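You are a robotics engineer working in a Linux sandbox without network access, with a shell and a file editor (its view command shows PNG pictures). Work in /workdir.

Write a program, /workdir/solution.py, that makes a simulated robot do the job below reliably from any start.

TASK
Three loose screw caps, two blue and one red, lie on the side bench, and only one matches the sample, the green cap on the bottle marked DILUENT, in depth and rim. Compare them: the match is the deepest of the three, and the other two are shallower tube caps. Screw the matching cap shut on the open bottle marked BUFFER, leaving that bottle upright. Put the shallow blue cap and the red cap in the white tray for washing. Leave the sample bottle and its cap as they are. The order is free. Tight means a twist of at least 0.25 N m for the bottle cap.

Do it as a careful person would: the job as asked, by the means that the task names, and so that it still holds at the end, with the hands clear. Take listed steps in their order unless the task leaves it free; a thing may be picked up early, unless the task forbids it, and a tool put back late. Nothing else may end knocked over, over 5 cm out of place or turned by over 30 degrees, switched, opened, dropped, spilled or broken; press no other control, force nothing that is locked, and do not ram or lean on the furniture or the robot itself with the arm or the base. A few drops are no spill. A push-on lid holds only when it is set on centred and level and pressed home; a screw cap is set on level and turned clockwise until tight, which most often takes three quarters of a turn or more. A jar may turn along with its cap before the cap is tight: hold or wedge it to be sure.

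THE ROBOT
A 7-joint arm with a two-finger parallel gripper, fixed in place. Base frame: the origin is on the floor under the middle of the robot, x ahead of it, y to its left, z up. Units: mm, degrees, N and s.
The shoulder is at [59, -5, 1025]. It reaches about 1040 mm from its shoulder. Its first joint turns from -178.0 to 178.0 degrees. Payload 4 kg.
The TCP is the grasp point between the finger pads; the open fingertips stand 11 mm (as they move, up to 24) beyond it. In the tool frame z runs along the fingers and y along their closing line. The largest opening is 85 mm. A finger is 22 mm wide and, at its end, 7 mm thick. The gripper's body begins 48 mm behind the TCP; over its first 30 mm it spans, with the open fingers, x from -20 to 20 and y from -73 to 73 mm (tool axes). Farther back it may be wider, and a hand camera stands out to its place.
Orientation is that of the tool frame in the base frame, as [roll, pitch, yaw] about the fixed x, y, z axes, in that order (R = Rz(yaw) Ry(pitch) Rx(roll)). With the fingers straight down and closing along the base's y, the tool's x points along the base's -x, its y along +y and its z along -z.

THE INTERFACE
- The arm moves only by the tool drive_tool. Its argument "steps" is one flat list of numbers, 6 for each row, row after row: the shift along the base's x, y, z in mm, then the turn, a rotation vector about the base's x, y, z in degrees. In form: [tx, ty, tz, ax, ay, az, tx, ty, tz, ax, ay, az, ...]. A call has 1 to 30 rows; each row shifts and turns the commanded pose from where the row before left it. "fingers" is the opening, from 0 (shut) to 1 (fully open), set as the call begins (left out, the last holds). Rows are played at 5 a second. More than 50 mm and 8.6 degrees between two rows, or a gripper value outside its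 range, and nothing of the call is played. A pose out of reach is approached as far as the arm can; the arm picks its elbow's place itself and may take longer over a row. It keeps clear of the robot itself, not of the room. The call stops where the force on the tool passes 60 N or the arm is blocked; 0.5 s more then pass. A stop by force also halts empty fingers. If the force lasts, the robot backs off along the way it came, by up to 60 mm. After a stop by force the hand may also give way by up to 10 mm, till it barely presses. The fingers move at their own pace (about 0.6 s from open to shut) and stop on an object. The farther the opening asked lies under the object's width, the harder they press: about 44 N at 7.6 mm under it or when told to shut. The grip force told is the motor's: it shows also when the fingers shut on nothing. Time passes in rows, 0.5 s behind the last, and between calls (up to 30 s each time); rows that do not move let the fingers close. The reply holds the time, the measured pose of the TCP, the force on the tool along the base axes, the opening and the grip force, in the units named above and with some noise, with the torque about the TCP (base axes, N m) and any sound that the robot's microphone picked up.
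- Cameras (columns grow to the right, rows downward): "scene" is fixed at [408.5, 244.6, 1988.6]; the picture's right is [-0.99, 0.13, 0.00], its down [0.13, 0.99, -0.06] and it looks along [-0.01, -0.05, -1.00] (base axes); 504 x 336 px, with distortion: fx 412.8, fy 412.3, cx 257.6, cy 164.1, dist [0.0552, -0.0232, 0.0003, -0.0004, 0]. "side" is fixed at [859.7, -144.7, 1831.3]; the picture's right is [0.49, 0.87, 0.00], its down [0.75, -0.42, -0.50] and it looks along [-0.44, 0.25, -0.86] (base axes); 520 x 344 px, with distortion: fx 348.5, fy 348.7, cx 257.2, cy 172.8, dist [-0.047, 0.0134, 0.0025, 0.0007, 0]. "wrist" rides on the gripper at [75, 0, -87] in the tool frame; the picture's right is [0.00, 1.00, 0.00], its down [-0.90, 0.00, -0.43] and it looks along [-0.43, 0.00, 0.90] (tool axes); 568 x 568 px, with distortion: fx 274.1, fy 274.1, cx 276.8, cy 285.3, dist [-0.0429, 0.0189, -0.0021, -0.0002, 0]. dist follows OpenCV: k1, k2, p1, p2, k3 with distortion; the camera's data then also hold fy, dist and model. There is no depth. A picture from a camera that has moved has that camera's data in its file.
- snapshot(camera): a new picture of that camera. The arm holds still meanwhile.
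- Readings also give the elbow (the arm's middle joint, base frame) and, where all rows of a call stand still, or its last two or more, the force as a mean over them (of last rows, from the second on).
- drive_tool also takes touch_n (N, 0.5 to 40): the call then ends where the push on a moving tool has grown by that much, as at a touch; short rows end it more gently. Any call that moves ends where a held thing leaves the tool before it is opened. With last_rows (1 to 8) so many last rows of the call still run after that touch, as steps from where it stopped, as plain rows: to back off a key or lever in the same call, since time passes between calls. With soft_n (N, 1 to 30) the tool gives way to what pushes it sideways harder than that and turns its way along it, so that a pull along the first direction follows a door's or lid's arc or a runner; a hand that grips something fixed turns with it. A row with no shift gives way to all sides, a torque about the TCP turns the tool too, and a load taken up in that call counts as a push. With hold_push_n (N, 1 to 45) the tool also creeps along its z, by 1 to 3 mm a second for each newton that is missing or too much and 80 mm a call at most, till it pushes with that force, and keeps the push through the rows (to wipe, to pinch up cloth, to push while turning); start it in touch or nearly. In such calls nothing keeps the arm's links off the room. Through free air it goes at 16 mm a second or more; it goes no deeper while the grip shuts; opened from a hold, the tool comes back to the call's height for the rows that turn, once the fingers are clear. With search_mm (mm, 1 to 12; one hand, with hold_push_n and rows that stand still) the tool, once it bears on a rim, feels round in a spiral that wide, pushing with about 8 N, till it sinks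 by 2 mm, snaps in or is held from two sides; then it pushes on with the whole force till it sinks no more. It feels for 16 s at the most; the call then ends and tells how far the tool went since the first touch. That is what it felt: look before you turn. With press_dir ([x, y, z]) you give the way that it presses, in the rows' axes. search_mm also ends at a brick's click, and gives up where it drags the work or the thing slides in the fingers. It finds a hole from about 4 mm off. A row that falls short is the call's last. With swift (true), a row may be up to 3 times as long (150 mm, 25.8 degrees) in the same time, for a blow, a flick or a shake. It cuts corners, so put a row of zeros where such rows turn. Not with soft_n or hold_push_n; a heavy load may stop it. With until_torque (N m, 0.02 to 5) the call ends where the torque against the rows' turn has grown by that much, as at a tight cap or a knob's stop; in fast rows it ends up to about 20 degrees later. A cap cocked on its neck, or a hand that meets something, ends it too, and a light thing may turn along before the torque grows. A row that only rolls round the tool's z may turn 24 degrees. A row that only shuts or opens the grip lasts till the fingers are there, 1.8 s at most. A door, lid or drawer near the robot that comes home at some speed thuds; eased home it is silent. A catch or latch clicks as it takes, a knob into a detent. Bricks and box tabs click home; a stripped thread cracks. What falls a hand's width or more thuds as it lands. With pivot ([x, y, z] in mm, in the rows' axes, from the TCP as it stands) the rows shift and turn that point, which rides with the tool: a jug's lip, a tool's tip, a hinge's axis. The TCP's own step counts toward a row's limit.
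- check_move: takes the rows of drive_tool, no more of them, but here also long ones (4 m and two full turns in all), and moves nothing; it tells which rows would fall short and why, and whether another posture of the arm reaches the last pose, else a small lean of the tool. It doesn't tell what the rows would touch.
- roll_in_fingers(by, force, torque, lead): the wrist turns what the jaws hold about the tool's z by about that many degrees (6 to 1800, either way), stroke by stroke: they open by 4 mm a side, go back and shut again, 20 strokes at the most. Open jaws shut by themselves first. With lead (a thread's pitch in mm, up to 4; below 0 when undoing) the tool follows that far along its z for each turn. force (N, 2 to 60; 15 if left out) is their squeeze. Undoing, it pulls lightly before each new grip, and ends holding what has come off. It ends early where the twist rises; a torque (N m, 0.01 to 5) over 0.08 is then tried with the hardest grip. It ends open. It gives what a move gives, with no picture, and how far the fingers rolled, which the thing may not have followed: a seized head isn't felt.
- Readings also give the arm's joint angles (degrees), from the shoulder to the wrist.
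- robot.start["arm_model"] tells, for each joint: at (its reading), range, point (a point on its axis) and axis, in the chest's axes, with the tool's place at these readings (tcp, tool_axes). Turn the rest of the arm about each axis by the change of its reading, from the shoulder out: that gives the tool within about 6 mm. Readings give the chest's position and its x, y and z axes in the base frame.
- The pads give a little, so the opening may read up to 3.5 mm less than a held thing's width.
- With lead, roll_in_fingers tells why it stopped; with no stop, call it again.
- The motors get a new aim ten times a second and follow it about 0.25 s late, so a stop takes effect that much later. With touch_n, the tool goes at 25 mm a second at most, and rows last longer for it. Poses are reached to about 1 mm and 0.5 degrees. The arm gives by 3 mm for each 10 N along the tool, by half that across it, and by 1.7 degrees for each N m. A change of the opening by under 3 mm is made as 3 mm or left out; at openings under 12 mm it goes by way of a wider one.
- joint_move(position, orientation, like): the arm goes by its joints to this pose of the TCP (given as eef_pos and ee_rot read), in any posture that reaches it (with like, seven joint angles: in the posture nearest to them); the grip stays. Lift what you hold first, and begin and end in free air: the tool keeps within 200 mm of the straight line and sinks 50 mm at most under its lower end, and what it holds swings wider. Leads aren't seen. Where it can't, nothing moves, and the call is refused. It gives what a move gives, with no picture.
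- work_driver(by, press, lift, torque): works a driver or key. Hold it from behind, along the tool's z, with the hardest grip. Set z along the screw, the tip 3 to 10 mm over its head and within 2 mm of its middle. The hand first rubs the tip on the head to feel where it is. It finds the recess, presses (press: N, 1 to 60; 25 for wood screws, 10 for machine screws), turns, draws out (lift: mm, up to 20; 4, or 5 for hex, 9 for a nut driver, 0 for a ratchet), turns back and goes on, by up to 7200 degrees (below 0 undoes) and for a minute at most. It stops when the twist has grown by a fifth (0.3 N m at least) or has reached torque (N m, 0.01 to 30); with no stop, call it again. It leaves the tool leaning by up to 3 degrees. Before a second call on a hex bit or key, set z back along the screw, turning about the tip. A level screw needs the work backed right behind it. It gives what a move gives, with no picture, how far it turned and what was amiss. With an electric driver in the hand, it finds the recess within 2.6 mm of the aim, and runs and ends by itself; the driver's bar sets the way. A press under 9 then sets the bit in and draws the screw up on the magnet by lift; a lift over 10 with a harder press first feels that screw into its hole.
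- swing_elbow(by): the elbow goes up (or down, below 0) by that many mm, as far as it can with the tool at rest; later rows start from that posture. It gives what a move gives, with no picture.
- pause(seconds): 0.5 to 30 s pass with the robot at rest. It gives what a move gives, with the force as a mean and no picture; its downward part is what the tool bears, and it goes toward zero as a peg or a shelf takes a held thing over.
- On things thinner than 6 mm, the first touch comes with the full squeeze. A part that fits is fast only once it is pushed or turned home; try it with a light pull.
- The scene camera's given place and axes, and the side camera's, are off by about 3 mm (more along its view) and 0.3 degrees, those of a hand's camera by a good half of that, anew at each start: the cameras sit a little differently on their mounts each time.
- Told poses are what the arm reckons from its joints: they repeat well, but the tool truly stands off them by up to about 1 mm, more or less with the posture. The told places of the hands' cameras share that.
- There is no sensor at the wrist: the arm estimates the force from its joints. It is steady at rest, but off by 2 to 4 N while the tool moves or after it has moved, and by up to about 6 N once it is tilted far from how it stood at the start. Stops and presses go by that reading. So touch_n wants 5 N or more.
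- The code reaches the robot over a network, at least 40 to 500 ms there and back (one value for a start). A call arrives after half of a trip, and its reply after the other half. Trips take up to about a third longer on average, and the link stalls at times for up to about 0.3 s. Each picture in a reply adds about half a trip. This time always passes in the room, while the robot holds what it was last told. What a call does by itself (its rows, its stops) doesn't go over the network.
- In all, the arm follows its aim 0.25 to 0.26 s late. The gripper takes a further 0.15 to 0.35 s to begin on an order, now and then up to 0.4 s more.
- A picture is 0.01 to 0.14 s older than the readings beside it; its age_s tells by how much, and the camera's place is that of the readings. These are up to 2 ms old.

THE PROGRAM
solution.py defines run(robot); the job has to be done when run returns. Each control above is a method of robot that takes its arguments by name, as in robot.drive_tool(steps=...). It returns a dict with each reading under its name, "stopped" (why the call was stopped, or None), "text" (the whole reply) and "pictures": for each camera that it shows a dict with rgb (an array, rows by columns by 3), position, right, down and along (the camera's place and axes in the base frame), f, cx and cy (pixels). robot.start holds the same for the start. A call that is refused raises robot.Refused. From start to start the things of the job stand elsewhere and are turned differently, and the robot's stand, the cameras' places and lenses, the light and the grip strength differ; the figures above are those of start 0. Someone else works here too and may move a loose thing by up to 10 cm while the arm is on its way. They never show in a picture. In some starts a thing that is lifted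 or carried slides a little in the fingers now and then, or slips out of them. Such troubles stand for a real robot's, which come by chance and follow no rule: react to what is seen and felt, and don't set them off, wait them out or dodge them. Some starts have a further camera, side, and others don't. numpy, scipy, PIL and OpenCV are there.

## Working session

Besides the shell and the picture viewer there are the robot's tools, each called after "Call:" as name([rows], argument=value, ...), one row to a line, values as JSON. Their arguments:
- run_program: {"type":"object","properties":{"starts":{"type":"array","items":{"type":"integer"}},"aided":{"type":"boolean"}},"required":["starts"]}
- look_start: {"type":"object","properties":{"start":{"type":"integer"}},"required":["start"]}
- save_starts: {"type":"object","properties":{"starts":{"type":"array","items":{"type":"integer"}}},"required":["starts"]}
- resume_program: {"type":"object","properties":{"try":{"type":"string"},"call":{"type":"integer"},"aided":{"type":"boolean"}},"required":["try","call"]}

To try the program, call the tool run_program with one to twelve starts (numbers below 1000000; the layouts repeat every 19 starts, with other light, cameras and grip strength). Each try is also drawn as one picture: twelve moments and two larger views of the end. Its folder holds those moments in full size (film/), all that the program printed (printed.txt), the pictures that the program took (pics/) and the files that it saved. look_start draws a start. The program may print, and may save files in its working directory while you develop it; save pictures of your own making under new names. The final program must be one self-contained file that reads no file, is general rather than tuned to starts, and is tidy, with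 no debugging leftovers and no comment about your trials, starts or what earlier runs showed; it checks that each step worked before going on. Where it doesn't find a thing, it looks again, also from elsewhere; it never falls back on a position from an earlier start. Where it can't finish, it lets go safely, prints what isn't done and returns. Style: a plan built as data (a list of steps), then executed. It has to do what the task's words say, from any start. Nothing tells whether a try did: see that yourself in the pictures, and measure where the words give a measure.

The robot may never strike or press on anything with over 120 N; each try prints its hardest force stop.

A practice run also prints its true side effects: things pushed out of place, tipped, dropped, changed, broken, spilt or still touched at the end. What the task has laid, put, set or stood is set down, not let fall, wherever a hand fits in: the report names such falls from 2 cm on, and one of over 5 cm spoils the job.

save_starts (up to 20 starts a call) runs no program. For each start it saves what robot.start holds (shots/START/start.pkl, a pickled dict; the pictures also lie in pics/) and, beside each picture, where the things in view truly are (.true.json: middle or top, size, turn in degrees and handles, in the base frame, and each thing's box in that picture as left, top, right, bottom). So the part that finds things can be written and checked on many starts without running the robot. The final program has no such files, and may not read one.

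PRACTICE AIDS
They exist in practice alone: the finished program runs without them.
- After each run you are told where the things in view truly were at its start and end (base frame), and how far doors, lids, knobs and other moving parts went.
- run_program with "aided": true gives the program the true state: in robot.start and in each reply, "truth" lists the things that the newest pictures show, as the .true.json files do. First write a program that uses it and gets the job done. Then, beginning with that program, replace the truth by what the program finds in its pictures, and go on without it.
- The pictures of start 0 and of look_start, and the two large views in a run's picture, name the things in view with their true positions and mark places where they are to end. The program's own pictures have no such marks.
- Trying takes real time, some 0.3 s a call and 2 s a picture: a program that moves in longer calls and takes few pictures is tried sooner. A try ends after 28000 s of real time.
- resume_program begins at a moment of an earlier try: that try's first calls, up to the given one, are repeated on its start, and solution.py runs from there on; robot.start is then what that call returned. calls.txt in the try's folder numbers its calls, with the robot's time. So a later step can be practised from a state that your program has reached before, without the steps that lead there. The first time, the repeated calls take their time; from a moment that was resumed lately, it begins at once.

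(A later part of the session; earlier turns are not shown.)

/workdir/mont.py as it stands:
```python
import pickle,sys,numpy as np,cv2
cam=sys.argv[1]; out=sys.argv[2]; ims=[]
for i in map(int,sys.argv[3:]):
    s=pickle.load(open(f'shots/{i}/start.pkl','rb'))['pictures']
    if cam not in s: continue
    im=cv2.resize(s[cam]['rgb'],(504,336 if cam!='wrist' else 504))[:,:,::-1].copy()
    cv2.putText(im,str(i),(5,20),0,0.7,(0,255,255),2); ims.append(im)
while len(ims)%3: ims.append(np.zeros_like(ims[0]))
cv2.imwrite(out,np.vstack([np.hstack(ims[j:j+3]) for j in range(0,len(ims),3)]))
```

```bash
cd /workdir; cat > summ.py <<'E'
import pickle,json,glob,sys,numpy as np
for i in map(int,sys.argv[1:]):
    s=pickle.load(open(f'shots/{i}/start.pkl','rb')); P=s['pictures']
    seen={}
    for f in glob.glob(f'shots/{i}/pics/*.true.json'):
        for t in json.load(open(f))['things']:
            if 'size' not in t: continue
            k={(35,35,16):'cap',(36,36,12):'tube',(62,62,133):t['name'][:4],(128,86,42):'tray'}.get(tuple(t['size']))
            if k and not(k=='cap' and t['centre'][2]>1000): seen[(k,tuple(t['centre']))]=t
    print(i,[int(x) for x in s['joint angles']],'side' in P,' '.join(f"{k[0]}{[int(x) for x in k[1][:2]]}" for k in sorted(seen)).replace(', ',','))
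E
python3 summ.py $(seq 0 19); python3 mont.py side v/m1.png 1 2 3 4 5 6 7 8 9
```

```text
0 [-11, 0, 7, 82, 0, 96, -161] True buff[428,267] cap[516,219] dilu[729,-43] tray[298,442] tube[629,78] tube[629,191]
1 [27, 2, 0, 74, 0, 103, 152] True buff[385,332] cap[445,290] dilu[665,119] tray[275,507] tube[559,148] tube[559,262]
2 [25, 13, -11, 73, 2, 93, 143] True buff[407,141] cap[481,113] dilu[681,-59] tray[319,326] tube[594,-28] tube[594,85]
3 [30, 2, 0, 72, 0, 104, 149] True buff[331,236] cap[481,184] dilu[533,108] tray[298,445] tube[594,43] tube[594,156]
4 [108, -24, 71, 89, 23, 97, 145] True buff[555,449] cap[516,219] dilu[958,253] tray[289,363] tube[629,78] tube[629,191]
5 [25, 13, -11, 73, 2, 93, 143] True buff[558,301] cap[587,219] dilu[858,86] tray[437,414] tube[700,78] tube[700,191]
6 [-60, 18, -94, 86, 18, 94, 146] True buff[591,508] cap[551,255] dilu[963,246] tray[347,527] tube[665,113] tube[665,226]
7 [117, -25, 71, 84, 24, 102, 137] True buff[517,431] cap[445,149] dilu[862,186] tray[204,277] tube[559,7] tube[559,120]
8 [-52, 11, -84, 86, 11, 92, 148] True buff[445,270] cap[552,184] dilu[815,200] tray[331,366] tube[665,43] tube[665,156]
9 [18, 11, -15, 62, 3, 106, 147] True buff[442,292] cap[445,78] dilu[707,31] tray[283,249] tube[559,-64] tube[559,50]
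10 [31, 2, -1, 75, 0, 102, 146] True buff[353,400] cap[339,184] dilu[639,37] tray[145,340] tube[453,42] tube[453,156]
11 [64, 4, 1, 76, 0, 98, 117] True buff[305,296] cap[516,219] dilu[876,309] tray[421,351] tube[629,78] tube[629,191]
12 [35, 10, -2, 76, 0, 92, 141] True buff[350,275] cap[445,219] dilu[807,344] tray[231,408] tube[559,78] tube[559,191]
13 [108, -23, 72, 75, 24, 110, 150] True buff[476,393] cap[481,184] dilu[891,200] tray[358,323] tube[594,43] tube[594,156]
14 [72, 5, 0, 78, 0, 96, 108] True buff[308,177] cap[410,184] dilu[826,233] tray[261,332] tube[523,42] tube[523,156]
15 [1, 0, 14, 79, 0, 99, -167] True buff[529,356] cap[481,113] dilu[693,-97] tray[372,294] tube[594,-28] tube[594,85]
16 [-3, 16, -37, 67, 9, 99, 148] True buff[555,455] cap[516,219] dilu[845,79] tray[370,433] tube[629,78] tube[629,191]
17 [117, -25, 70, 81, 25, 106, 139] True buff[284,175] cap[410,184] dilu[740,159] tray[201,343] tube[523,43] tube[523,156]
18 [80, 6, -2, 81, 0, 92, 98] True buff[418,436] dilu[825,165] tray[262,470] tube[629,149] tube[629,262]
19 [-61, 19, -96, 86, 19, 95, 147] True buff[428,267] cap[516,219] dilu[729,-43] tray[298,442] tube[629,78] tube[629,191]
```

View /workdir/v/m1.png

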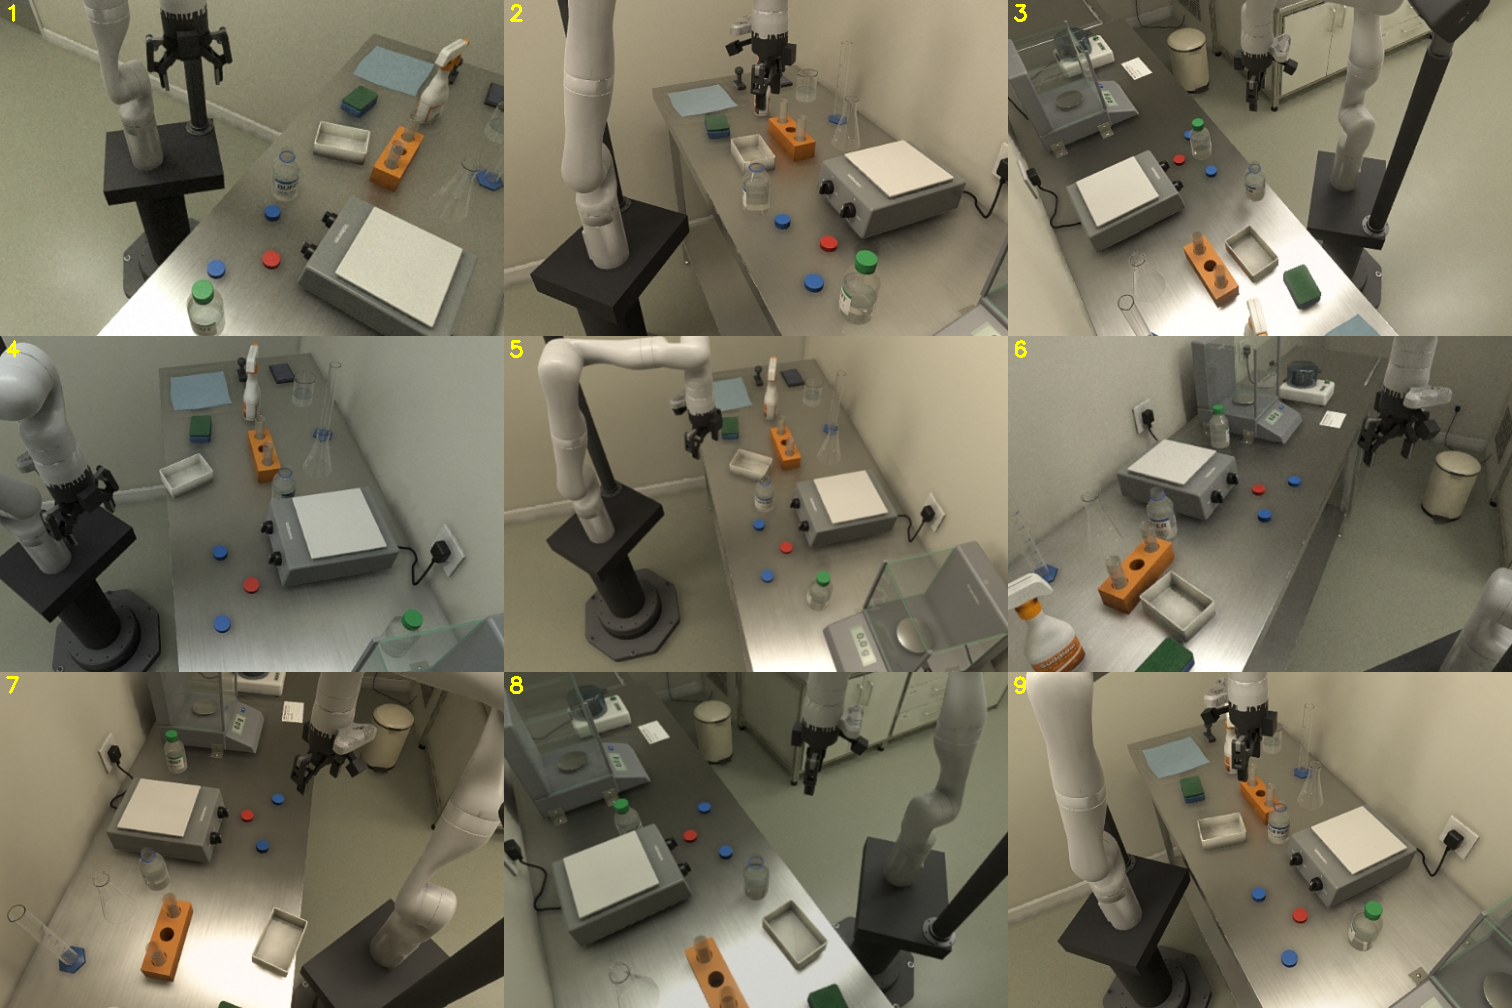

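```bash
cd /workdir; cat > lib0.py <<'E'
import numpy as np, pickle, math
from scipy.spatial.transform import Rotation as Rot
def down(yaw): return Rot.from_euler('xyz',[180,0,yaw],degrees=True)
class A:
    def __init__(s,robot):
        s.r=robot; s.last=robot.start; s.truth={}; s.note(robot.start); s.n=0; s.pics=[]
    def note(s,r):
        s.last=r
        t=r.get('truth')
        if t:
            if isinstance(t,dict): t=t.get('things',t)
            s.tl=t
        return r
    def find(s,name,f=lambda t:True):
        return [t for t in s.tl if t['name']==name and f(t)]
    @property
    def p(s): return np.array(s.last['eef_pos'],float)
    @property
    def R(s): return Rot.from_euler('xyz',s.last['ee_rot'],degrees=True)
    @property
    def yaw(s): m=s.R.as_matrix(); return math.degrees(math.atan2(m[1,0],m[0,0]))
    @property
    def j7(s): return s.last['joint angles'][6]
    def show(s,tag):
        l=s.last
        print(tag,'t',l['time_s'],l['eef_pos'],l['ee_rot'],'F',l['ft_force'],'M',l['moment'],'w',l['grip_width'],l['gripper_force'],'j7',s.j7,l['stopped'])
    def drive(s,rows,**k):
        return s.note(s.r.drive_tool(steps=[float(x) for r in rows for x in r],**k))
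    def go(s,p,yaw=None,step=40,**k):
        p=np.array(p,float); d=p-s.p
        if yaw is None: yaw=s.yaw
        daz=math.degrees(math.atan2(p[1],p[0]-59)-math.atan2(s.p[1],s.p[0]-59))
        j=(s.j7+yaw-s.yaw-daz+180)%360-180
        dy=j-s.j7+daz
        lev=(down(s.yaw)*s.R.inv()).as_rotvec(degrees=True)
        n=int(max(1,math.ceil(np.linalg.norm(d)/step),math.ceil(abs(dy)/8)))
        rows=[[*(d/n),0,0,dy/n] for _ in range(n)]
        if np.linalg.norm(lev)>0.15: rows=[[0,0,0,*lev]]+rows
        for i in range(0,len(rows),30): s.drive(rows[i:i+30],**k)
        return s.last
    def snap(s,cam='wrist',tag=''):
        r=s.note(s.r.snapshot(camera=cam)); pic=r['pictures'][cam]
        s.pics.append(dict(tag=tag,cam=cam,pic=pic,pos=r['eef_pos'],rot=r['ee_rot'],w=r['grip_width'],truth=r.get('truth')))
        return pic
    def save(s): pickle.dump(s.pics,open('pics.pkl','wb'))
E
cat > e1.py <<'E'
def run(robot):
    a=A(robot)
    print(str(robot.start['truth'])[:300])
    cap=np.array(a.find('bottle cap',lambda t:t['centre'][2]<950)[0]['centre']); b=np.array(a.find('buffer bottle')[0]['centre'])
    a.go([a.p[0],a.p[1],1200]); a.go([cap[0],cap[1],1200],-135); a.show('hi'); print(list(a.last['pictures'])); a.snap(tag='hi')
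    a.go([cap[0],cap[1],1060]); a.snap(tag='mid')
    a.go([cap[0],cap[1],980],-60); a.snap(tag='low'); a.snap('side')
    for w in (85,50,35,0):
        a.go([cap[0]+20,cap[1]-70,940],-90,fingers=w/85); a.drive([[0]*6]*3)
        a.drive([[0,0,-1.5,0,0,0]]*25,touch_n=6); a.show(f'touch{w}'); print(a.last['text'] if w==85 else '')
        a.note(robot.pause(seconds=.5)); a.show('  rest')
        a.go([cap[0]+20,cap[1]-70,950]); a.show('  up')
    a.go([cap[0],cap[1],960],-60,fingers=55/85); a.snap(tag='pre')
    a.go([cap[0],cap[1],926]); a.show('at'); a.snap(tag='at')
    a.drive([[0]*6],fingers=0); a.show('grip'); a.snap(tag='grip')
    a.go([cap[0],cap[1],1100]); a.show('lift'); a.snap(tag='lift')
    a.go([b[0],b[1],1100]); a.show('over'); a.snap(tag='over')
    a.go([b[0],b[1],1070]); a.show('over'); a.snap(tag='over2'); a.snap('side')
    print([t for t in a.tl if 'bottle' in t['name']])
    a.save()
E
cat lib0.py e1.py > solution.py
```

```text
(no output)
```

Call:
run_program(starts=[0], aided=true)

```text
start 0: the program crashed; ended at 3 s after 3 calls; force stops 0; side effects: none; picture: runs/002_start0/film.png
truly, at the start (base frame, mm): buffer bottle middle [428.0, 267.0, 966.0], turned -29.0 degrees; tall tube cap middle [629.0, 78.0, 906.0], turned -135.0 degrees; reagent reservoir middle [298.0, 442.0, 921.0], turned -30.0 degrees; tall tube cap middle [629.0, 191.0, 906.0], turned -135.0 degrees; diluent bottle middle [729.0, -43.0, 966.0], turned -31.0 degrees; bottle cap middle [729.0, -43.0, 1028.0], turned -31.0 degrees; bottle cap middle [516.0, 219.0, 908.0], turned -135.0 degrees
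truly, at the end (base frame, mm): buffer bottle middle [428.0, 267.0, 966.0], turned -29.0 degrees; tall tube cap middle [629.0, 78.0, 906.0], turned -135.0 degrees; reagent reservoir middle [298.0, 442.0, 921.0], turned -30.0 degrees; tall tube cap middle [629.0, 191.0, 906.0], turned -135.0 degrees; diluent bottle middle [729.0, -43.0, 966.0], turned -31.0 degrees; stirrer plate heat dial middle [586.0, 324.0, 950.0], turned to 270.0 degrees (shut 270.0, open 0.0); stirrer plate stir dial middle [649.0, 261.0, 950.0], turned to 0.0 degrees (shut 0.0, open 180.0); bottle cap middle [516.0, 219.0, 908.0], turned -135.0 degrees; stirrer plate middle [717.0, 392.0, 950.0], turned -45.0 degrees; bottle cap middle [729.0, -43.0, 1028.0], turned -31.0 degrees; tall tube middle [463.0, 513.0, 959.0], turned -135.0 degrees; tall tube stand middle [424.0, 552.0, 925.0], turned -135.0 degrees
truly, parts that move: stirrer plate heat dial turns from 270 (shut) to 0 (open) degrees: 270 at the start, 270 to 270 on the way, 270 at the end; stirrer plate stir dial turns from 0 (shut) to 180 (open) degrees: 0 at the start, 0 to 0 on the way, 0 at the end
[{'name': 'buffer bottle', 'centre': [428.0, 267.0, 966.0], 'size': [62.0, 62.0, 133.0], 'yaw': -29.0, 'tilt': 0, 'foot_top_z': [900.0, 1033.0]}, {'name': 'tall tube cap', 'centre': [629.0, 78.0, 906.0], 'size': [36.0, 36.0, 12.0], 'yaw': -135.0, 'tilt': 0, 'foot_top_z': [900.0, 912.0]}, {'name': 'r
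hi t 3.2 [515.7, 220.0, 1200.7] [-179.9, -0.4, -135.0] F [0.0, -1.0, -0.2] M [0.06, -0.17, -0.06] w 85.3 0.1 j7 -163.2 None
[]
Traceback (most recent call last):
  File "solution.py", line 50, in run
    a.go([a.p[0],a.p[1],1200]); a.go([cap[0],cap[1],1200],-135); a.show('hi'); print(list(a.last['pictures'])); a.snap(tag='hi')
                                                                                                                ~~~~~~^^^^^^^^^^
  File "solution.py", line 43, in snap
    s.pics.append(dict(tag=tag,cam=cam,pic=pic,pos=r['eef_pos'],rot=r['ee_rot'],w=r['grip_width'],truth=r.get('truth')))
                                                   ~^^^^^^^^^^^
KeyError: 'eef_pos'
```

```bash
cd /workdir; python3 - <<'E'
s=open('lib0.py').read()
s=s.replace("        s.last=r\n","        if 'eef_pos' in r: s.last=r\n").replace("pos=r['eef_pos'],rot=r['ee_rot'],w=r['grip_width']","pos=s.last['eef_pos'],rot=s.last['ee_rot'],w=s.last['grip_width']")
s=s.replace("pic=r['pictures'][cam]\n","pic=r['pictures'][cam]\n        if not s.pics: print(list(r),r['text'])\n")
open('lib0.py','w').write(s)
E
cat lib0.py e1.py > solution.py
```

```text
(no output)
```

Call:
run_program(starts=[0], aided=true)

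```text
start 0: the program ran to its end; ended at 55 s after 41 calls; force stops 0; side effects: buffer/cap is still touched; picture: runs/003_start0/film.png
truly, at the start (base frame, mm): buffer bottle middle [428.0, 267.0, 966.0], turned -29.0 degrees; tall tube cap middle [629.0, 78.0, 906.0], turned -135.0 degrees; reagent reservoir middle [298.0, 442.0, 921.0], turned -30.0 degrees; tall tube cap middle [629.0, 191.0, 906.0], turned -135.0 degrees; diluent bottle middle [729.0, -43.0, 966.0], turned -31.0 degrees; bottle cap middle [729.0, -43.0, 1028.0], turned -31.0 degrees; bottle cap middle [516.0, 219.0, 908.0], turned -135.0 degrees
truly, at the end (base frame, mm): buffer bottle middle [428.0, 267.0, 966.0], turned -29.0 degrees; tall tube cap middle [629.0, 78.0, 906.0], turned -135.0 degrees; reagent reservoir middle [298.0, 442.0, 921.0], turned -30.0 degrees; tall tube cap middle [629.0, 191.0, 906.0], turned -135.0 degrees; diluent bottle middle [729.0, -43.0, 966.0], turned -31.0 degrees; bottle cap middle [429.0, 267.0, 1052.0], turned -135.0 degrees; stirrer plate heat dial middle [586.0, 324.0, 950.0], turned to 270.0 degrees (shut 270.0, open 0.0); stirrer plate stir dial middle [649.0, 261.0, 950.0], turned to 0.0 degrees (shut 0.0, open 180.0); tall tube middle [463.0, 513.0, 959.0], turned -135.0 degrees; tall tube stand middle [424.0, 552.0, 925.0], turned -135.0 degrees; stirrer plate middle [717.0, 392.0, 950.0], turned -45.0 degrees; tall tube middle [385.0, 591.0, 959.0], turned -135.0 degrees; conical flask middle [573.0, 615.0, 972.0], turned -45.0 degrees; sponge middle [191.0, 545.0, 916.0]; bottle cap middle [729.0, -43.0, 1028.0], turned -31.0 degrees
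truly, parts that move: stirrer plate heat dial turns from 270 (shut) to 0 (open) degrees: 270 at the start, 270 to 270 on the way, 270 at the end; stirrer plate stir dial turns from 0 (shut) to 180 (open) degrees: 0 at the start, 0 to 0 on the way, 0 at the end
along as the tool got

  rest t 27.5 [536.7, 148.3, 920.7] [179.8, 0.2, -89.9] F [0.3, -0.3, 1.3] M [-0.08, 0.14, 0.08] w 50.0 0.0 j7 -116.1 None
  up t 28.5 [535.5, 148.7, 949.6] [-179.7, 0.1, -89.9] F [-0.8, -0.1, 0.5] M [-0.08, -0.19, -0.12] w 50.0 0.2 j7 -115.7 None
touch35 t 34.2 [536.6, 149.3, 922.7] [179.8, -0.3, -89.9] F [-1.2, -0.6, 2.9] M [-0.03, -0.09, 0.12] w 35.3 0.1 j7 -116.2 stopped in row 15: the force on the tool changed by as much as was asked; the commanded pose now lies on the row's line, as far along as the tool got

  rest t 35.4 [536.7, 149.4, 922.7] [179.8, -0.3, -89.9] F [-1.0, -0.4, 2.4] M [-0.03, -0.09, 0.14] w 35.3 0.2 j7 -116.2 None
  up t 37.1 [535.5, 148.8, 949.0] [179.8, 0.2, -89.9] F [-0.4, -0.3, -0.5] M [0.07, -0.19, -0.07] w 35.3 0.1 j7 -115.1 None
touch0 t 43.4 [536.1, 148.3, 923.6] [-179.7, 0.1, -90.4] F [0.1, -1.2, 0.9] M [0.17, 0.07, 0.04] w 0.0 33.0 j7 -116.0 stopped in row 15: the force on the tool changed by as much as was asked; the commanded pose now lies on the row's line, as far along as the tool got

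  rest t 44.5 [536.3, 148.4, 923.6] [-179.7, 0.2, -90.4] F [0.6, -1.0, 0.2] M [0.17, 0.07, 0.04] w 0.0 32.5 j7 -116.0 None
  up t 45.5 [535.7, 150.1, 949.5] [179.8, -0.3, -90.4] F [-0.2, -0.5, 1.2] M [0.01, 0.02, 0.03] w 0.0 32.3 j7 -115.7 None
at t 48.1 [516.6, 219.7, 926.9] [-179.9, 0.0, -59.9] F [-0.7, -1.2, 0.5] M [0.17, -0.19, 0.0] w 55.1 0.2 j7 -97.6 None
grip t 49.9 [516.2, 219.2, 926.2] [-179.9, 0.0, -59.9] F [0.3, -0.9, 0.7] M [0.11, -0.09, 0.0] w 34.6 43.7 j7 -97.6 None
lift t 51.7 [516.0, 219.5, 1100.7] [-179.9, 0.0, -59.9] F [-0.1, -1.0, -0.1] M [0.14, -0.18, -0.09] w 34.6 43.6 j7 -94.1 None
over t 53.8 [428.9, 266.8, 1099.6] [-180.0, 0.0, -59.9] F [-0.2, -1.1, 0.4] M [0.23, 0.01, -0.04] w 34.6 43.7 j7 -103.9 None
over t 54.8 [428.3, 267.1, 1070.2] [-180.0, 0.0, -59.9] F [0.0, -0.7, 0.3] M [0.13, 0.01, 0.2] w 34.6 43.8 j7 -104.2 None
[{'name': 'buffer bottle', 'centre': [428.0, 267.0, 966.0], 'size': [62.0, 62.0, 133.0], 'yaw': -29.0, 'tilt': 0, 'foot_top_z': [900.0, 1033.0]}, {'name': 'diluent bottle', 'centre': [729.0, -43.0, 966.0], 'size': [62.0, 62.0, 133.0], 'yaw': -31.0, 'tilt': 0, 'foot_top_z': [900.0, 1033.0]}, {'name': 'bottle cap', 'centre': [429.0, 267.0, 1052.0], 'size': [35.0, 35.0, 16.0], 'yaw': -135.0, 'tilt': 0, 'foot_top_z': [1044.0, 1060.0]}, {'name': 'bottle cap', 'centre': [729.0, -43.0, 1028.0], 'size': [35.0, 35.0, 16.0], 'yaw': -31.0, 'tilt': 0, 'foot_top_z': [1020.0, 1036.0]}]
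```

```bash
cd /workdir; ls runs/003_start0 runs/003_start0/pics | head -60; head -40 runs/003_start0/printed.txt | cut -c1-420
cat > tile.py <<'E'
import sys,cv2,numpy as np
out=sys.argv[1]; n=int(sys.argv[2]); sz=int(sys.argv[3]); ims=[]
for f in sys.argv[4:]:
    im=cv2.imread(f); k=sz/max(im.shape[:2]); im=cv2.resize(im,None,fx=k,fy=k,interpolation=cv2.INTER_AREA if k<1 else cv2.INTER_CUBIC)
    c=np.zeros((sz,sz,3),np.uint8); c[:im.shape[0],:im.shape[1]]=im[:sz,:sz]
    cv2.putText(c,f.split('/')[-1][:-4],(5,16),0,0.5,(0,255,255),1); ims.append(c)
while len(ims)%n: ims.append(np.zeros_like(ims[0]))
cv2.imwrite(out,np.vstack([np.hstack(ims[j:j+n]) for j in range(0,len(ims),n)]))
E
python3 tile.py v/t.png 3 568 $(ls runs/003_start0/pics/*wrist.png | tail -9)
```

```text
runs/003_start0:
calls.txt
film
film.png
pics
pics.pkl
printed.txt
solution.py

runs/003_start0/pics:
000_scene.json
000_scene.png
000_side.json
000_side.png
000_wrist.json
000_wrist.png
003_wrist.json
003_wrist.png
006_wrist.json
006_wrist.png
008_wrist.json
008_wrist.png
009_side.json
009_side.png
037_wrist.json
037_wrist.png
039_wrist.json
039_wrist.png
041_wrist.json
041_wrist.png
044_wrist.json
044_wrist.png
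046_wrist.json
046_wrist.png
048_wrist.json
048_wrist.png
049_side.json
049_side.png
[{'name': 'buffer bottle', 'centre': [428.0, 267.0, 966.0], 'size': [62.0, 62.0, 133.0], 'yaw': -29.0, 'tilt': 0, 'foot_top_z': [900.0, 1033.0]}, {'name': 'tall tube cap', 'centre': [629.0, 78.0, 906.0], 'size': [36.0, 36.0, 12.0], 'yaw': -135.0, 'tilt': 0, 'foot_top_z': [900.0, 912.0]}, {'name': 'r
hi t 3.9 [516.2, 217.8, 1201.1] [179.7, 0.0, -135.1] F [-1.2, -0.1, 0.3] M [-0.06, -0.1, -0.11] w 85.3 0.1 j7 -163.1 None
[]
['stopped', 'text', 'taken', 'truth', 'pictures'] taken
touch85 t 17.8 [536.0, 150.6, 910.8] [-180.0, 0.1, -89.9] F [0.6, -0.5, 1.9] M [0.08, 0.09, 0.05] w 85.3 0.0 j7 -117.3 stopped in row 23: the force on the tool changed by as much as was asked; the commanded pose now lies on the row's line, as far along as the tool got
time_s: 17.8
eef_pos: [536.0, 150.6, 910.8]
ee_rot: [-180.0, 0.1, -89.9]
ft_force: [0.6, -0.5, 1.9]
moment: [0.08, 0.09, 0.05]
grip_width: 85.3
gripper_force: 0.0
joint angles: [5.8, 34.4, -18.8, 87.0, 12.0, 60.6, -117.3]
elbow: [294.9, 18.0, 1373.1]
joints allow a turn about the tool's z of: [120.0, -330.0]
chest position: [0.0, -0.0, 1024.6]
chest axes: [[1.0, 0.0, 0.0], [0.0, 1.0, 0.0], [0.0, 0.0, 1.0]]
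stopped in row 23: the force on the tool changed by as much as was asked; the commanded pose now lies on the row's line, as far along as the tool got
  rest t 18.9 [536.0, 150.6, 910.9] [-179.9, 0.1, -89.9] F [0.6, -0.6, 1.7] M [0.1, 0.08, 0.05] w 85.3 0.2 j7 -117.3 None
  up t 19.7 [535.5, 149.5, 949.3] [-179.8, 0.1, -89.9] F [-0.2, -1.2, 0.3] M [0.04, -0.02, -0.1] w 85.3 0.1 j7 -116.0 None
touch50 t 26.4 [536.6, 148.3, 920.7] [179.7, 0.2, -89.9] F [0.0, -0.1, 1.7] M [-0.09, 0.13, 0.08] w 50.0 0.1 j7 -116.1 stopped in row 17: the force on the tool changed by as much as was asked; the commanded pose now lies on the row's line, as far along as the tool got

  rest t 27.5 [536.7, 148.3, 920.7] [179.8, 0.2, -89.9] F [0.3, -0.3, 1.3] M [-0.08, 0.14, 0.08] w 50.0 0.0 j7 -116.1 None
  up t 28.5 [535.5, 148.7, 949.6] [-179.7, 0.1, -89.9] F [-0.8, -0.1, 0.5] M [-0.08, -0.19, -0.12] w 50.0 0.2 j7 -115.7 None
touch35 t 34.2 [536.6, 149.3, 922.7] [179.8, -0.3, -89.9] F [-1.2, -0.6, 2.9] M [-0.03, -0.09, 0.12] w 35.3 0.1 j7 -116.2 stopped in row 15: the force on the tool changed by as much as was asked; the commanded pose now lies on the row's line, as far along as the tool got

  rest t 35.4 [536.7, 149.4, 922.7] [179.8, -0.3, -89.9] F [-1.0, -0.4, 2.4] M [-0.03, -0.09, 0.14] w 35.3 0.2 j7 -116.2 None
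  up t 37.1 [535.5, 148.8, 949.0] [179.8, 0.2, -89.9] F [-0.4, -0.3, -0.5] M [0.07, -0.19, -0.07] w 35.3 0.1 j7 -115.1 None
touch0 t 43.4 [536.1, 148.3, 923.6] [-179.7, 0.1, -90.4] F [0.1, -1.2, 0.9] M [0.17, 0.07, 0.04] w 0.0 33.0 j7 -116.0 stopped in row 15: the force on the tool changed by as much as was asked; the commanded pose now lies on the row's line, as far along as the tool got

  rest t 44.5 [536.3, 148.4, 923.6] [-179.7, 0.2, -90.4] F [0.6, -1.0, 0.2] M [0.17, 0.07, 0.04] w 0.0 32.5 j7 -116.0 None
  up t 45.5 [535.7, 150.1, 949.5] [179.8, -0.3, -90.4] F [-0.2, -0.5, 1.2] M [0.01, 0.02, 0.03] w 0.0 32.3 j7 -115.7 None
at t 48.1 [516.6, 219.7, 926.9] [-179.9, 0.0, -59.9] F [-0.7, -1.2, 0.5] M [0.17, -0.19, 0.0] w 55.1 0.2 j7 -97.6 None
grip t 49.9 [516.2, 219.2, 926.2] [-179.9, 0.0, -59.9] F [0.3, -0.9, 0.7] M [0.11, -0.09, 0.0] w 34.6 43.7 j7 -97.6 None
lift t 51.7 [516.0, 219.5, 1100.7] [-179.9, 0.0, -59.9] F [-0.1, -1.0, -0.1] M [0.14, -0.18, -0.09] w 34.6 43.6 j7 -94.1 None
over t 53.8 [428.9, 266.8, 1099.6] [-180.0, 0.0, -59.9] F [-0.2, -1.1, 0.4] M [0.23, 0.01, -0.04] w 34.6 43.7 j7 -103.9 None
over t 54.8 [428.3, 267.1, 1070.2] [-180.0, 0.0, -59.9] F [0.0, -0.7, 0.3] M [0.13, 0.01, 0.2] w 34.6 43.8 j7 -104.2 None
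[{'name': 'buffer bottle', 'centre': [428.0, 267.0, 966.0], 'size': [62.0, 62.0, 133.0], 'yaw': -29.0, 'tilt': 0, 'foot_top_z': [900.0, 1033.0]}, {'name': 'diluent bottle', 'centre': [729.0, -43.0, 966.0], 'size': [62.0, 62.0, 133.0], 'yaw': -31.0, 'tilt': 0, 'foot_top_z': [900.0, 1033.0]}, {'name': 'bottle cap', 'centre': [429.0, 267.0, 1052.0], 'size': [35.0, 35.0, 16.0], 'yaw': -135.0, 'tilt': 0, 'foot_top_z': [10
```

View /workdir/v/t.png

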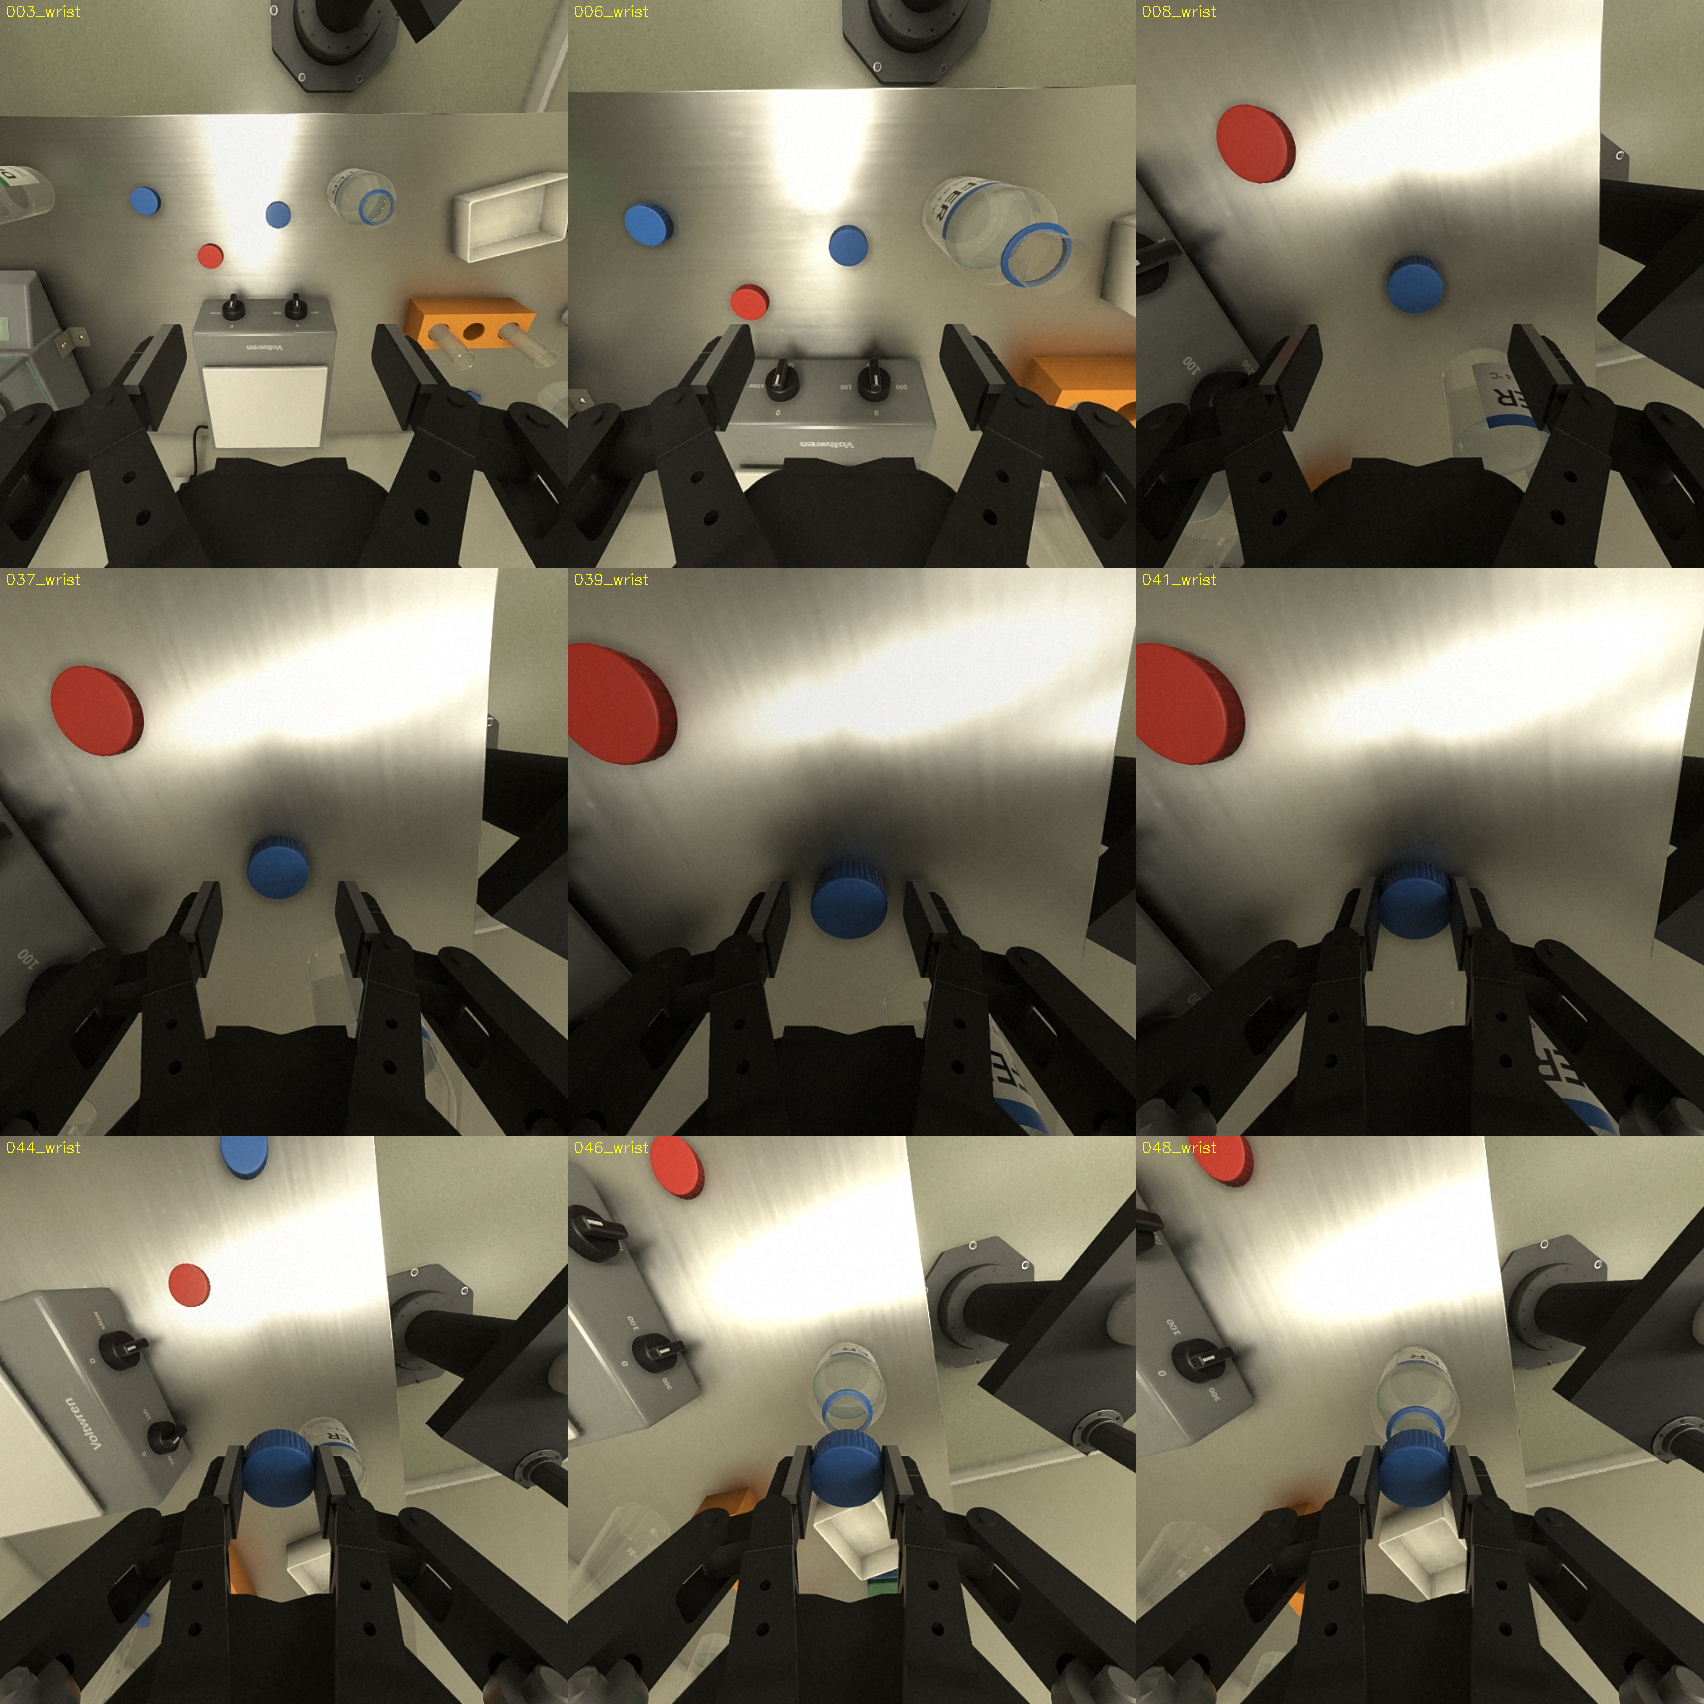

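```bash
cd /workdir; tail -8 runs/003_start0/calls.txt | cut -c1-200
cat > e2.py <<'E'
def st(a,tag):
    a.show(tag); a.snap('scene')
    print('     ',[(t['name'][:6],t['centre'],t['yaw'],t['tilt']) for t in a.tl if 'bottle' in t['name'] and t['centre'][0]<600])
def run(robot):
    a=A(robot); 
    a.note(robot.pause(seconds=.5))
    b=[428,267]
    a.go([*b,1075],a.yaw+120); a.go([*b,1075],a.yaw+140); a.go([*b,1066]); st(a,'over')
    a.drive([[0,0,-1,0,0,0]]*30,touch_n=7); st(a,'touch'); a.snap()
    a.drive([[0]*6]*5,hold_push_n=15); st(a,'push'); a.snap()
    for i in range(10):
        a.drive([[0,0,0,0,0,-6]]*5,hold_push_n=15,until_torque=0.5); st(a,'turn')
    a.snap()
    a.save()
E
cat lib0.py e2.py > solution.py
```

```text
34 50.0 s snapshot
35 51.7 s drive_tool
36 51.8 s snapshot
37 53.8 s drive_tool
38 53.9 s snapshot
39 54.8 s drive_tool
40 54.9 s snapshot
41 55.1 s snapshot
```

Call:
resume_program(try="runs/003_start0", call=47, aided=true)

```text
refused: call: 1 to 41 in that try
```

Call:
resume_program(try="runs/003_start0", call=39, aided=true)

```text
start 0: the program ran to its end; ended at 90 s after 32 calls; force stops 0; side effects: buffer/cap is still touched; picture: runs/004_start0/film.png
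truly, at the start (base frame, mm): buffer bottle middle [428.0, 267.0, 966.0], turned -29.0 degrees; tall tube cap middle [629.0, 78.0, 906.0], turned -135.0 degrees; reagent reservoir middle [298.0, 442.0, 921.0], turned -30.0 degrees; tall tube cap middle [629.0, 191.0, 906.0], turned -135.0 degrees; diluent bottle middle [729.0, -43.0, 966.0], turned -31.0 degrees; bottle cap middle [729.0, -43.0, 1028.0], turned -31.0 degrees; bottle cap middle [516.0, 219.0, 908.0], turned -135.0 degrees
truly, at the end (base frame, mm): buffer bottle middle [430.0, 267.0, 966.0], turned -79.0 degrees; tall tube cap middle [629.0, 78.0, 906.0], turned -135.0 degrees; reagent reservoir middle [298.0, 442.0, 921.0], turned -30.0 degrees; tall tube cap middle [629.0, 191.0, 906.0], turned -135.0 degrees; diluent bottle middle [729.0, -43.0, 966.0], turned -31.0 degrees; bottle cap middle [430.0, 267.0, 1029.0], turned -175.0 degrees; stirrer plate heat dial middle [586.0, 324.0, 950.0], turned to 270.0 degrees (shut 270.0, open 0.0); stirrer plate stir dial middle [649.0, 261.0, 950.0], turned to 0.0 degrees (shut 0.0, open 180.0); tall tube middle [463.0, 513.0, 959.0], turned -135.0 degrees; tall tube stand middle [424.0, 552.0, 925.0], turned -135.0 degrees; stirrer plate middle [717.0, 392.0, 950.0], turned -45.0 degrees; tall tube middle [385.0, 591.0, 959.0], turned -135.0 degrees; sponge middle [191.0, 545.0, 916.0]; conical flask middle [573.0, 615.0, 972.0], turned -45.0 degrees; bottle cap middle [729.0, -43.0, 1028.0], turned -31.0 degrees
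truly, parts that move: stirrer plate heat dial turns from 270 (shut) to 0 (open) degrees: 270 at the start, 270 to 270 on the way, 270 at the end; stirrer plate stir dial turns from 0 (shut) to 180 (open) degrees: 0 at the start, 0 to 0 on the way, 0 at the end
0, 967.0], -29.0, 0), ('bottle', [429.0, 267.0, 1032.0], 124.0, 0)]
push t 72.3 [427.4, 267.3, 1049.8] [-179.8, 0.0, -160.0] F [0.3, 0.7, 14.7] M [-0.22, 0.26, 0.14] w 34.6 43.2 j7 123.2 None
      [('buffer', [429.0, 268.0, 967.0], -29.0, 0), ('bottle', [429.0, 268.0, 1032.0], 125.0, 0)]
turn t 74.2 [427.2, 267.9, 1049.4] [-179.9, 0.0, 170.3] F [-0.9, 0.2, 13.6] M [0.0, 0.03, 0.1] w 34.6 43.9 j7 98.2 None
      [('buffer', [429.0, 268.0, 967.0], -29.0, 0), ('bottle', [429.0, 268.0, 1031.0], 95.0, 0)]
turn t 76.0 [427.1, 267.9, 1049.1] [-180.0, 0.0, 140.2] F [0.5, 1.0, 13.4] M [-0.03, 0.16, 0.0] w 34.6 44.3 j7 73.0 None
      [('buffer', [429.0, 268.0, 967.0], -29.0, 0), ('bottle', [429.0, 267.0, 1031.0], 65.0, 1)]
turn t 77.7 [427.5, 267.8, 1049.0] [179.8, -0.2, 110.3] F [0.3, 0.9, 14.5] M [-0.04, 0.27, -0.03] w 34.6 43.8 j7 48.1 None
      [('buffer', [429.0, 267.0, 967.0], -30.0, 1), ('bottle', [429.0, 267.0, 1031.0], 35.0, 1)]
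turn t 79.5 [428.0, 268.4, 1048.5] [180.0, -0.2, 80.3] F [0.2, 0.4, 15.2] M [0.23, 0.23, -0.11] w 34.6 43.7 j7 22.6 None
      [('buffer', [429.0, 267.0, 967.0], -30.0, 0), ('bottle', [429.0, 267.0, 1030.0], 5.0, 1)]
turn t 81.2 [428.4, 268.1, 1048.2] [-179.9, -0.4, 50.2] F [0.2, -0.1, 13.6] M [0.02, 0.21, -0.11] w 34.6 43.8 j7 -3.3 None
      [('buffer', [429.0, 267.0, 967.0], -31.0, 0), ('bottle', [429.0, 267.0, 1030.0], -25.0, 1)]
turn t 83.0 [429.5, 267.8, 1047.9] [-179.8, -0.2, 20.1] F [0.8, 0.0, 14.1] M [0.06, -0.03, -0.01] w 34.6 43.9 j7 -29.8 None
      [('buffer', [430.0, 267.0, 967.0], -31.0, 0), ('bottle', [429.0, 267.0, 1030.0], -55.0, 0)]
turn t 84.8 [429.6, 267.3, 1047.5] [-179.7, -0.1, -9.7] F [1.1, -1.2, 15.4] M [-0.05, 0.11, 0.0] w 34.6 43.7 j7 -56.5 None
      [('buffer', [430.0, 267.0, 966.0], -31.0, 0), ('bottle', [429.0, 267.0, 1029.0], -85.0, 0)]
turn t 86.5 [429.2, 266.8, 1046.9] [-179.6, 0.0, -39.5] F [0.7, -1.0, 13.8] M [-0.23, 0.26, -0.05] w 34.6 43.5 j7 -83.6 None
      [('buffer', [430.0, 267.0, 966.0], -32.0, 0), ('bottle', [430.0, 267.0, 1029.0], -115.0, 0)]
turn t 88.3 [429.0, 266.4, 1046.7] [-179.7, 0.0, -69.5] F [0.3, -0.8, 14.0] M [-0.42, -0.05, -0.03] w 34.6 44.1 j7 -111.2 None
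      [('buffer', [430.0, 267.0, 966.0], -50.0, 0), ('bottle', [430.0, 267.0, 1029.0], -145.0, 0)]
turn t 90.0 [428.9, 266.7, 1046.7] [-179.7, 0.1, -99.8] F [0.6, -0.8, 14.9] M [-0.13, 0.03, 0.08] w 34.6 42.7 j7 -139.2 None
      [('buffer', [430.0, 267.0, 966.0], -79.0, 0), ('bottle', [430.0, 267.0, 1029.0], -175.0, 0)]
```

```bash
cd /workdir; head -8 runs/004_start0/printed.txt | cut -c1-300; tail -12 runs/004_start0/calls.txt
cat > e3.py <<'E'
def st(a,tag):
    a.show(tag); a.snap('scene')
    print('     ',[(t['name'][:6],t['centre'],t['yaw'],t['tilt']) for t in a.tl if 'bottle' in t['name'] and t['centre'][0]<600])
def run(robot):
    a=A(robot); 
    a.note(robot.pause(seconds=.5)); st(a,'begin')
    for F in (25,35,45):
        a.drive([[0]*6]*5,hold_push_n=F); st(a,f'push{F}')
        for i in range(4):
            a.drive([[0,0,0,0,0,-2]]*5,hold_push_n=F); st(a,'turn')
    a.save()
E
cat lib0.py e3.py > solution.py
```

```text
over t 65.4 [428.2, 266.3, 1066.1] [-180.0, -0.1, -160.1] F [0.2, -0.5, 0.3] M [-0.12, -0.04, 0.18] w 34.6 43.8 j7 124.1 None
['stopped', 'text', 'taken', 'truth', 'pictures'] taken
      [('buffer', [428.0, 267.0, 966.0], -29.0, 0), ('bottle', [429.0, 267.0, 1048.0], 124.0, 0)]
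touch t 70.4 [427.4, 267.1, 1049.9] [-179.9, -0.1, -160.1] F [0.5, 0.1, 1.7] M [-0.06, 0.11, 0.1] w 34.6 43.7 j7 123.2 stopped in row 21: the force on the tool changed by as much as was asked; the commanded pose now lies on the row's line, as far along as the tool got
      [('buffer', [429.0, 268.0, 967.0], -29.0, 0), ('bottle', [429.0, 267.0, 1032.0], 124.0, 0)]
push t 72.3 [427.4, 267.3, 1049.8] [-179.8, 0.0, -160.0] F [0.3, 0.7, 14.7] M [-0.22, 0.26, 0.14] w 34.6 43.2 j7 123.2 None
      [('buffer', [429.0, 268.0, 967.0], -29.0, 0), ('bottle', [429.0, 268.0, 1032.0], 125.0, 0)]
turn t 74.2 [427.2, 267.9, 1049.4] [-179.9, 0.0, 170.3] F [-0.9, 0.2, 13.6] M [0.0, 0.03, 0.1] w 34.6 43.9 j7 98.2 None
60 81.3 s snapshot
61 83.0 s drive_tool
62 83.1 s snapshot
63 84.8 s drive_tool
64 84.9 s snapshot
65 86.5 s drive_tool
66 86.6 s snapshot
67 88.3 s drive_tool
68 88.4 s snapshot
69 90.0 s drive_tool
70 90.1 s snapshot
71 90.3 s snapshot
```

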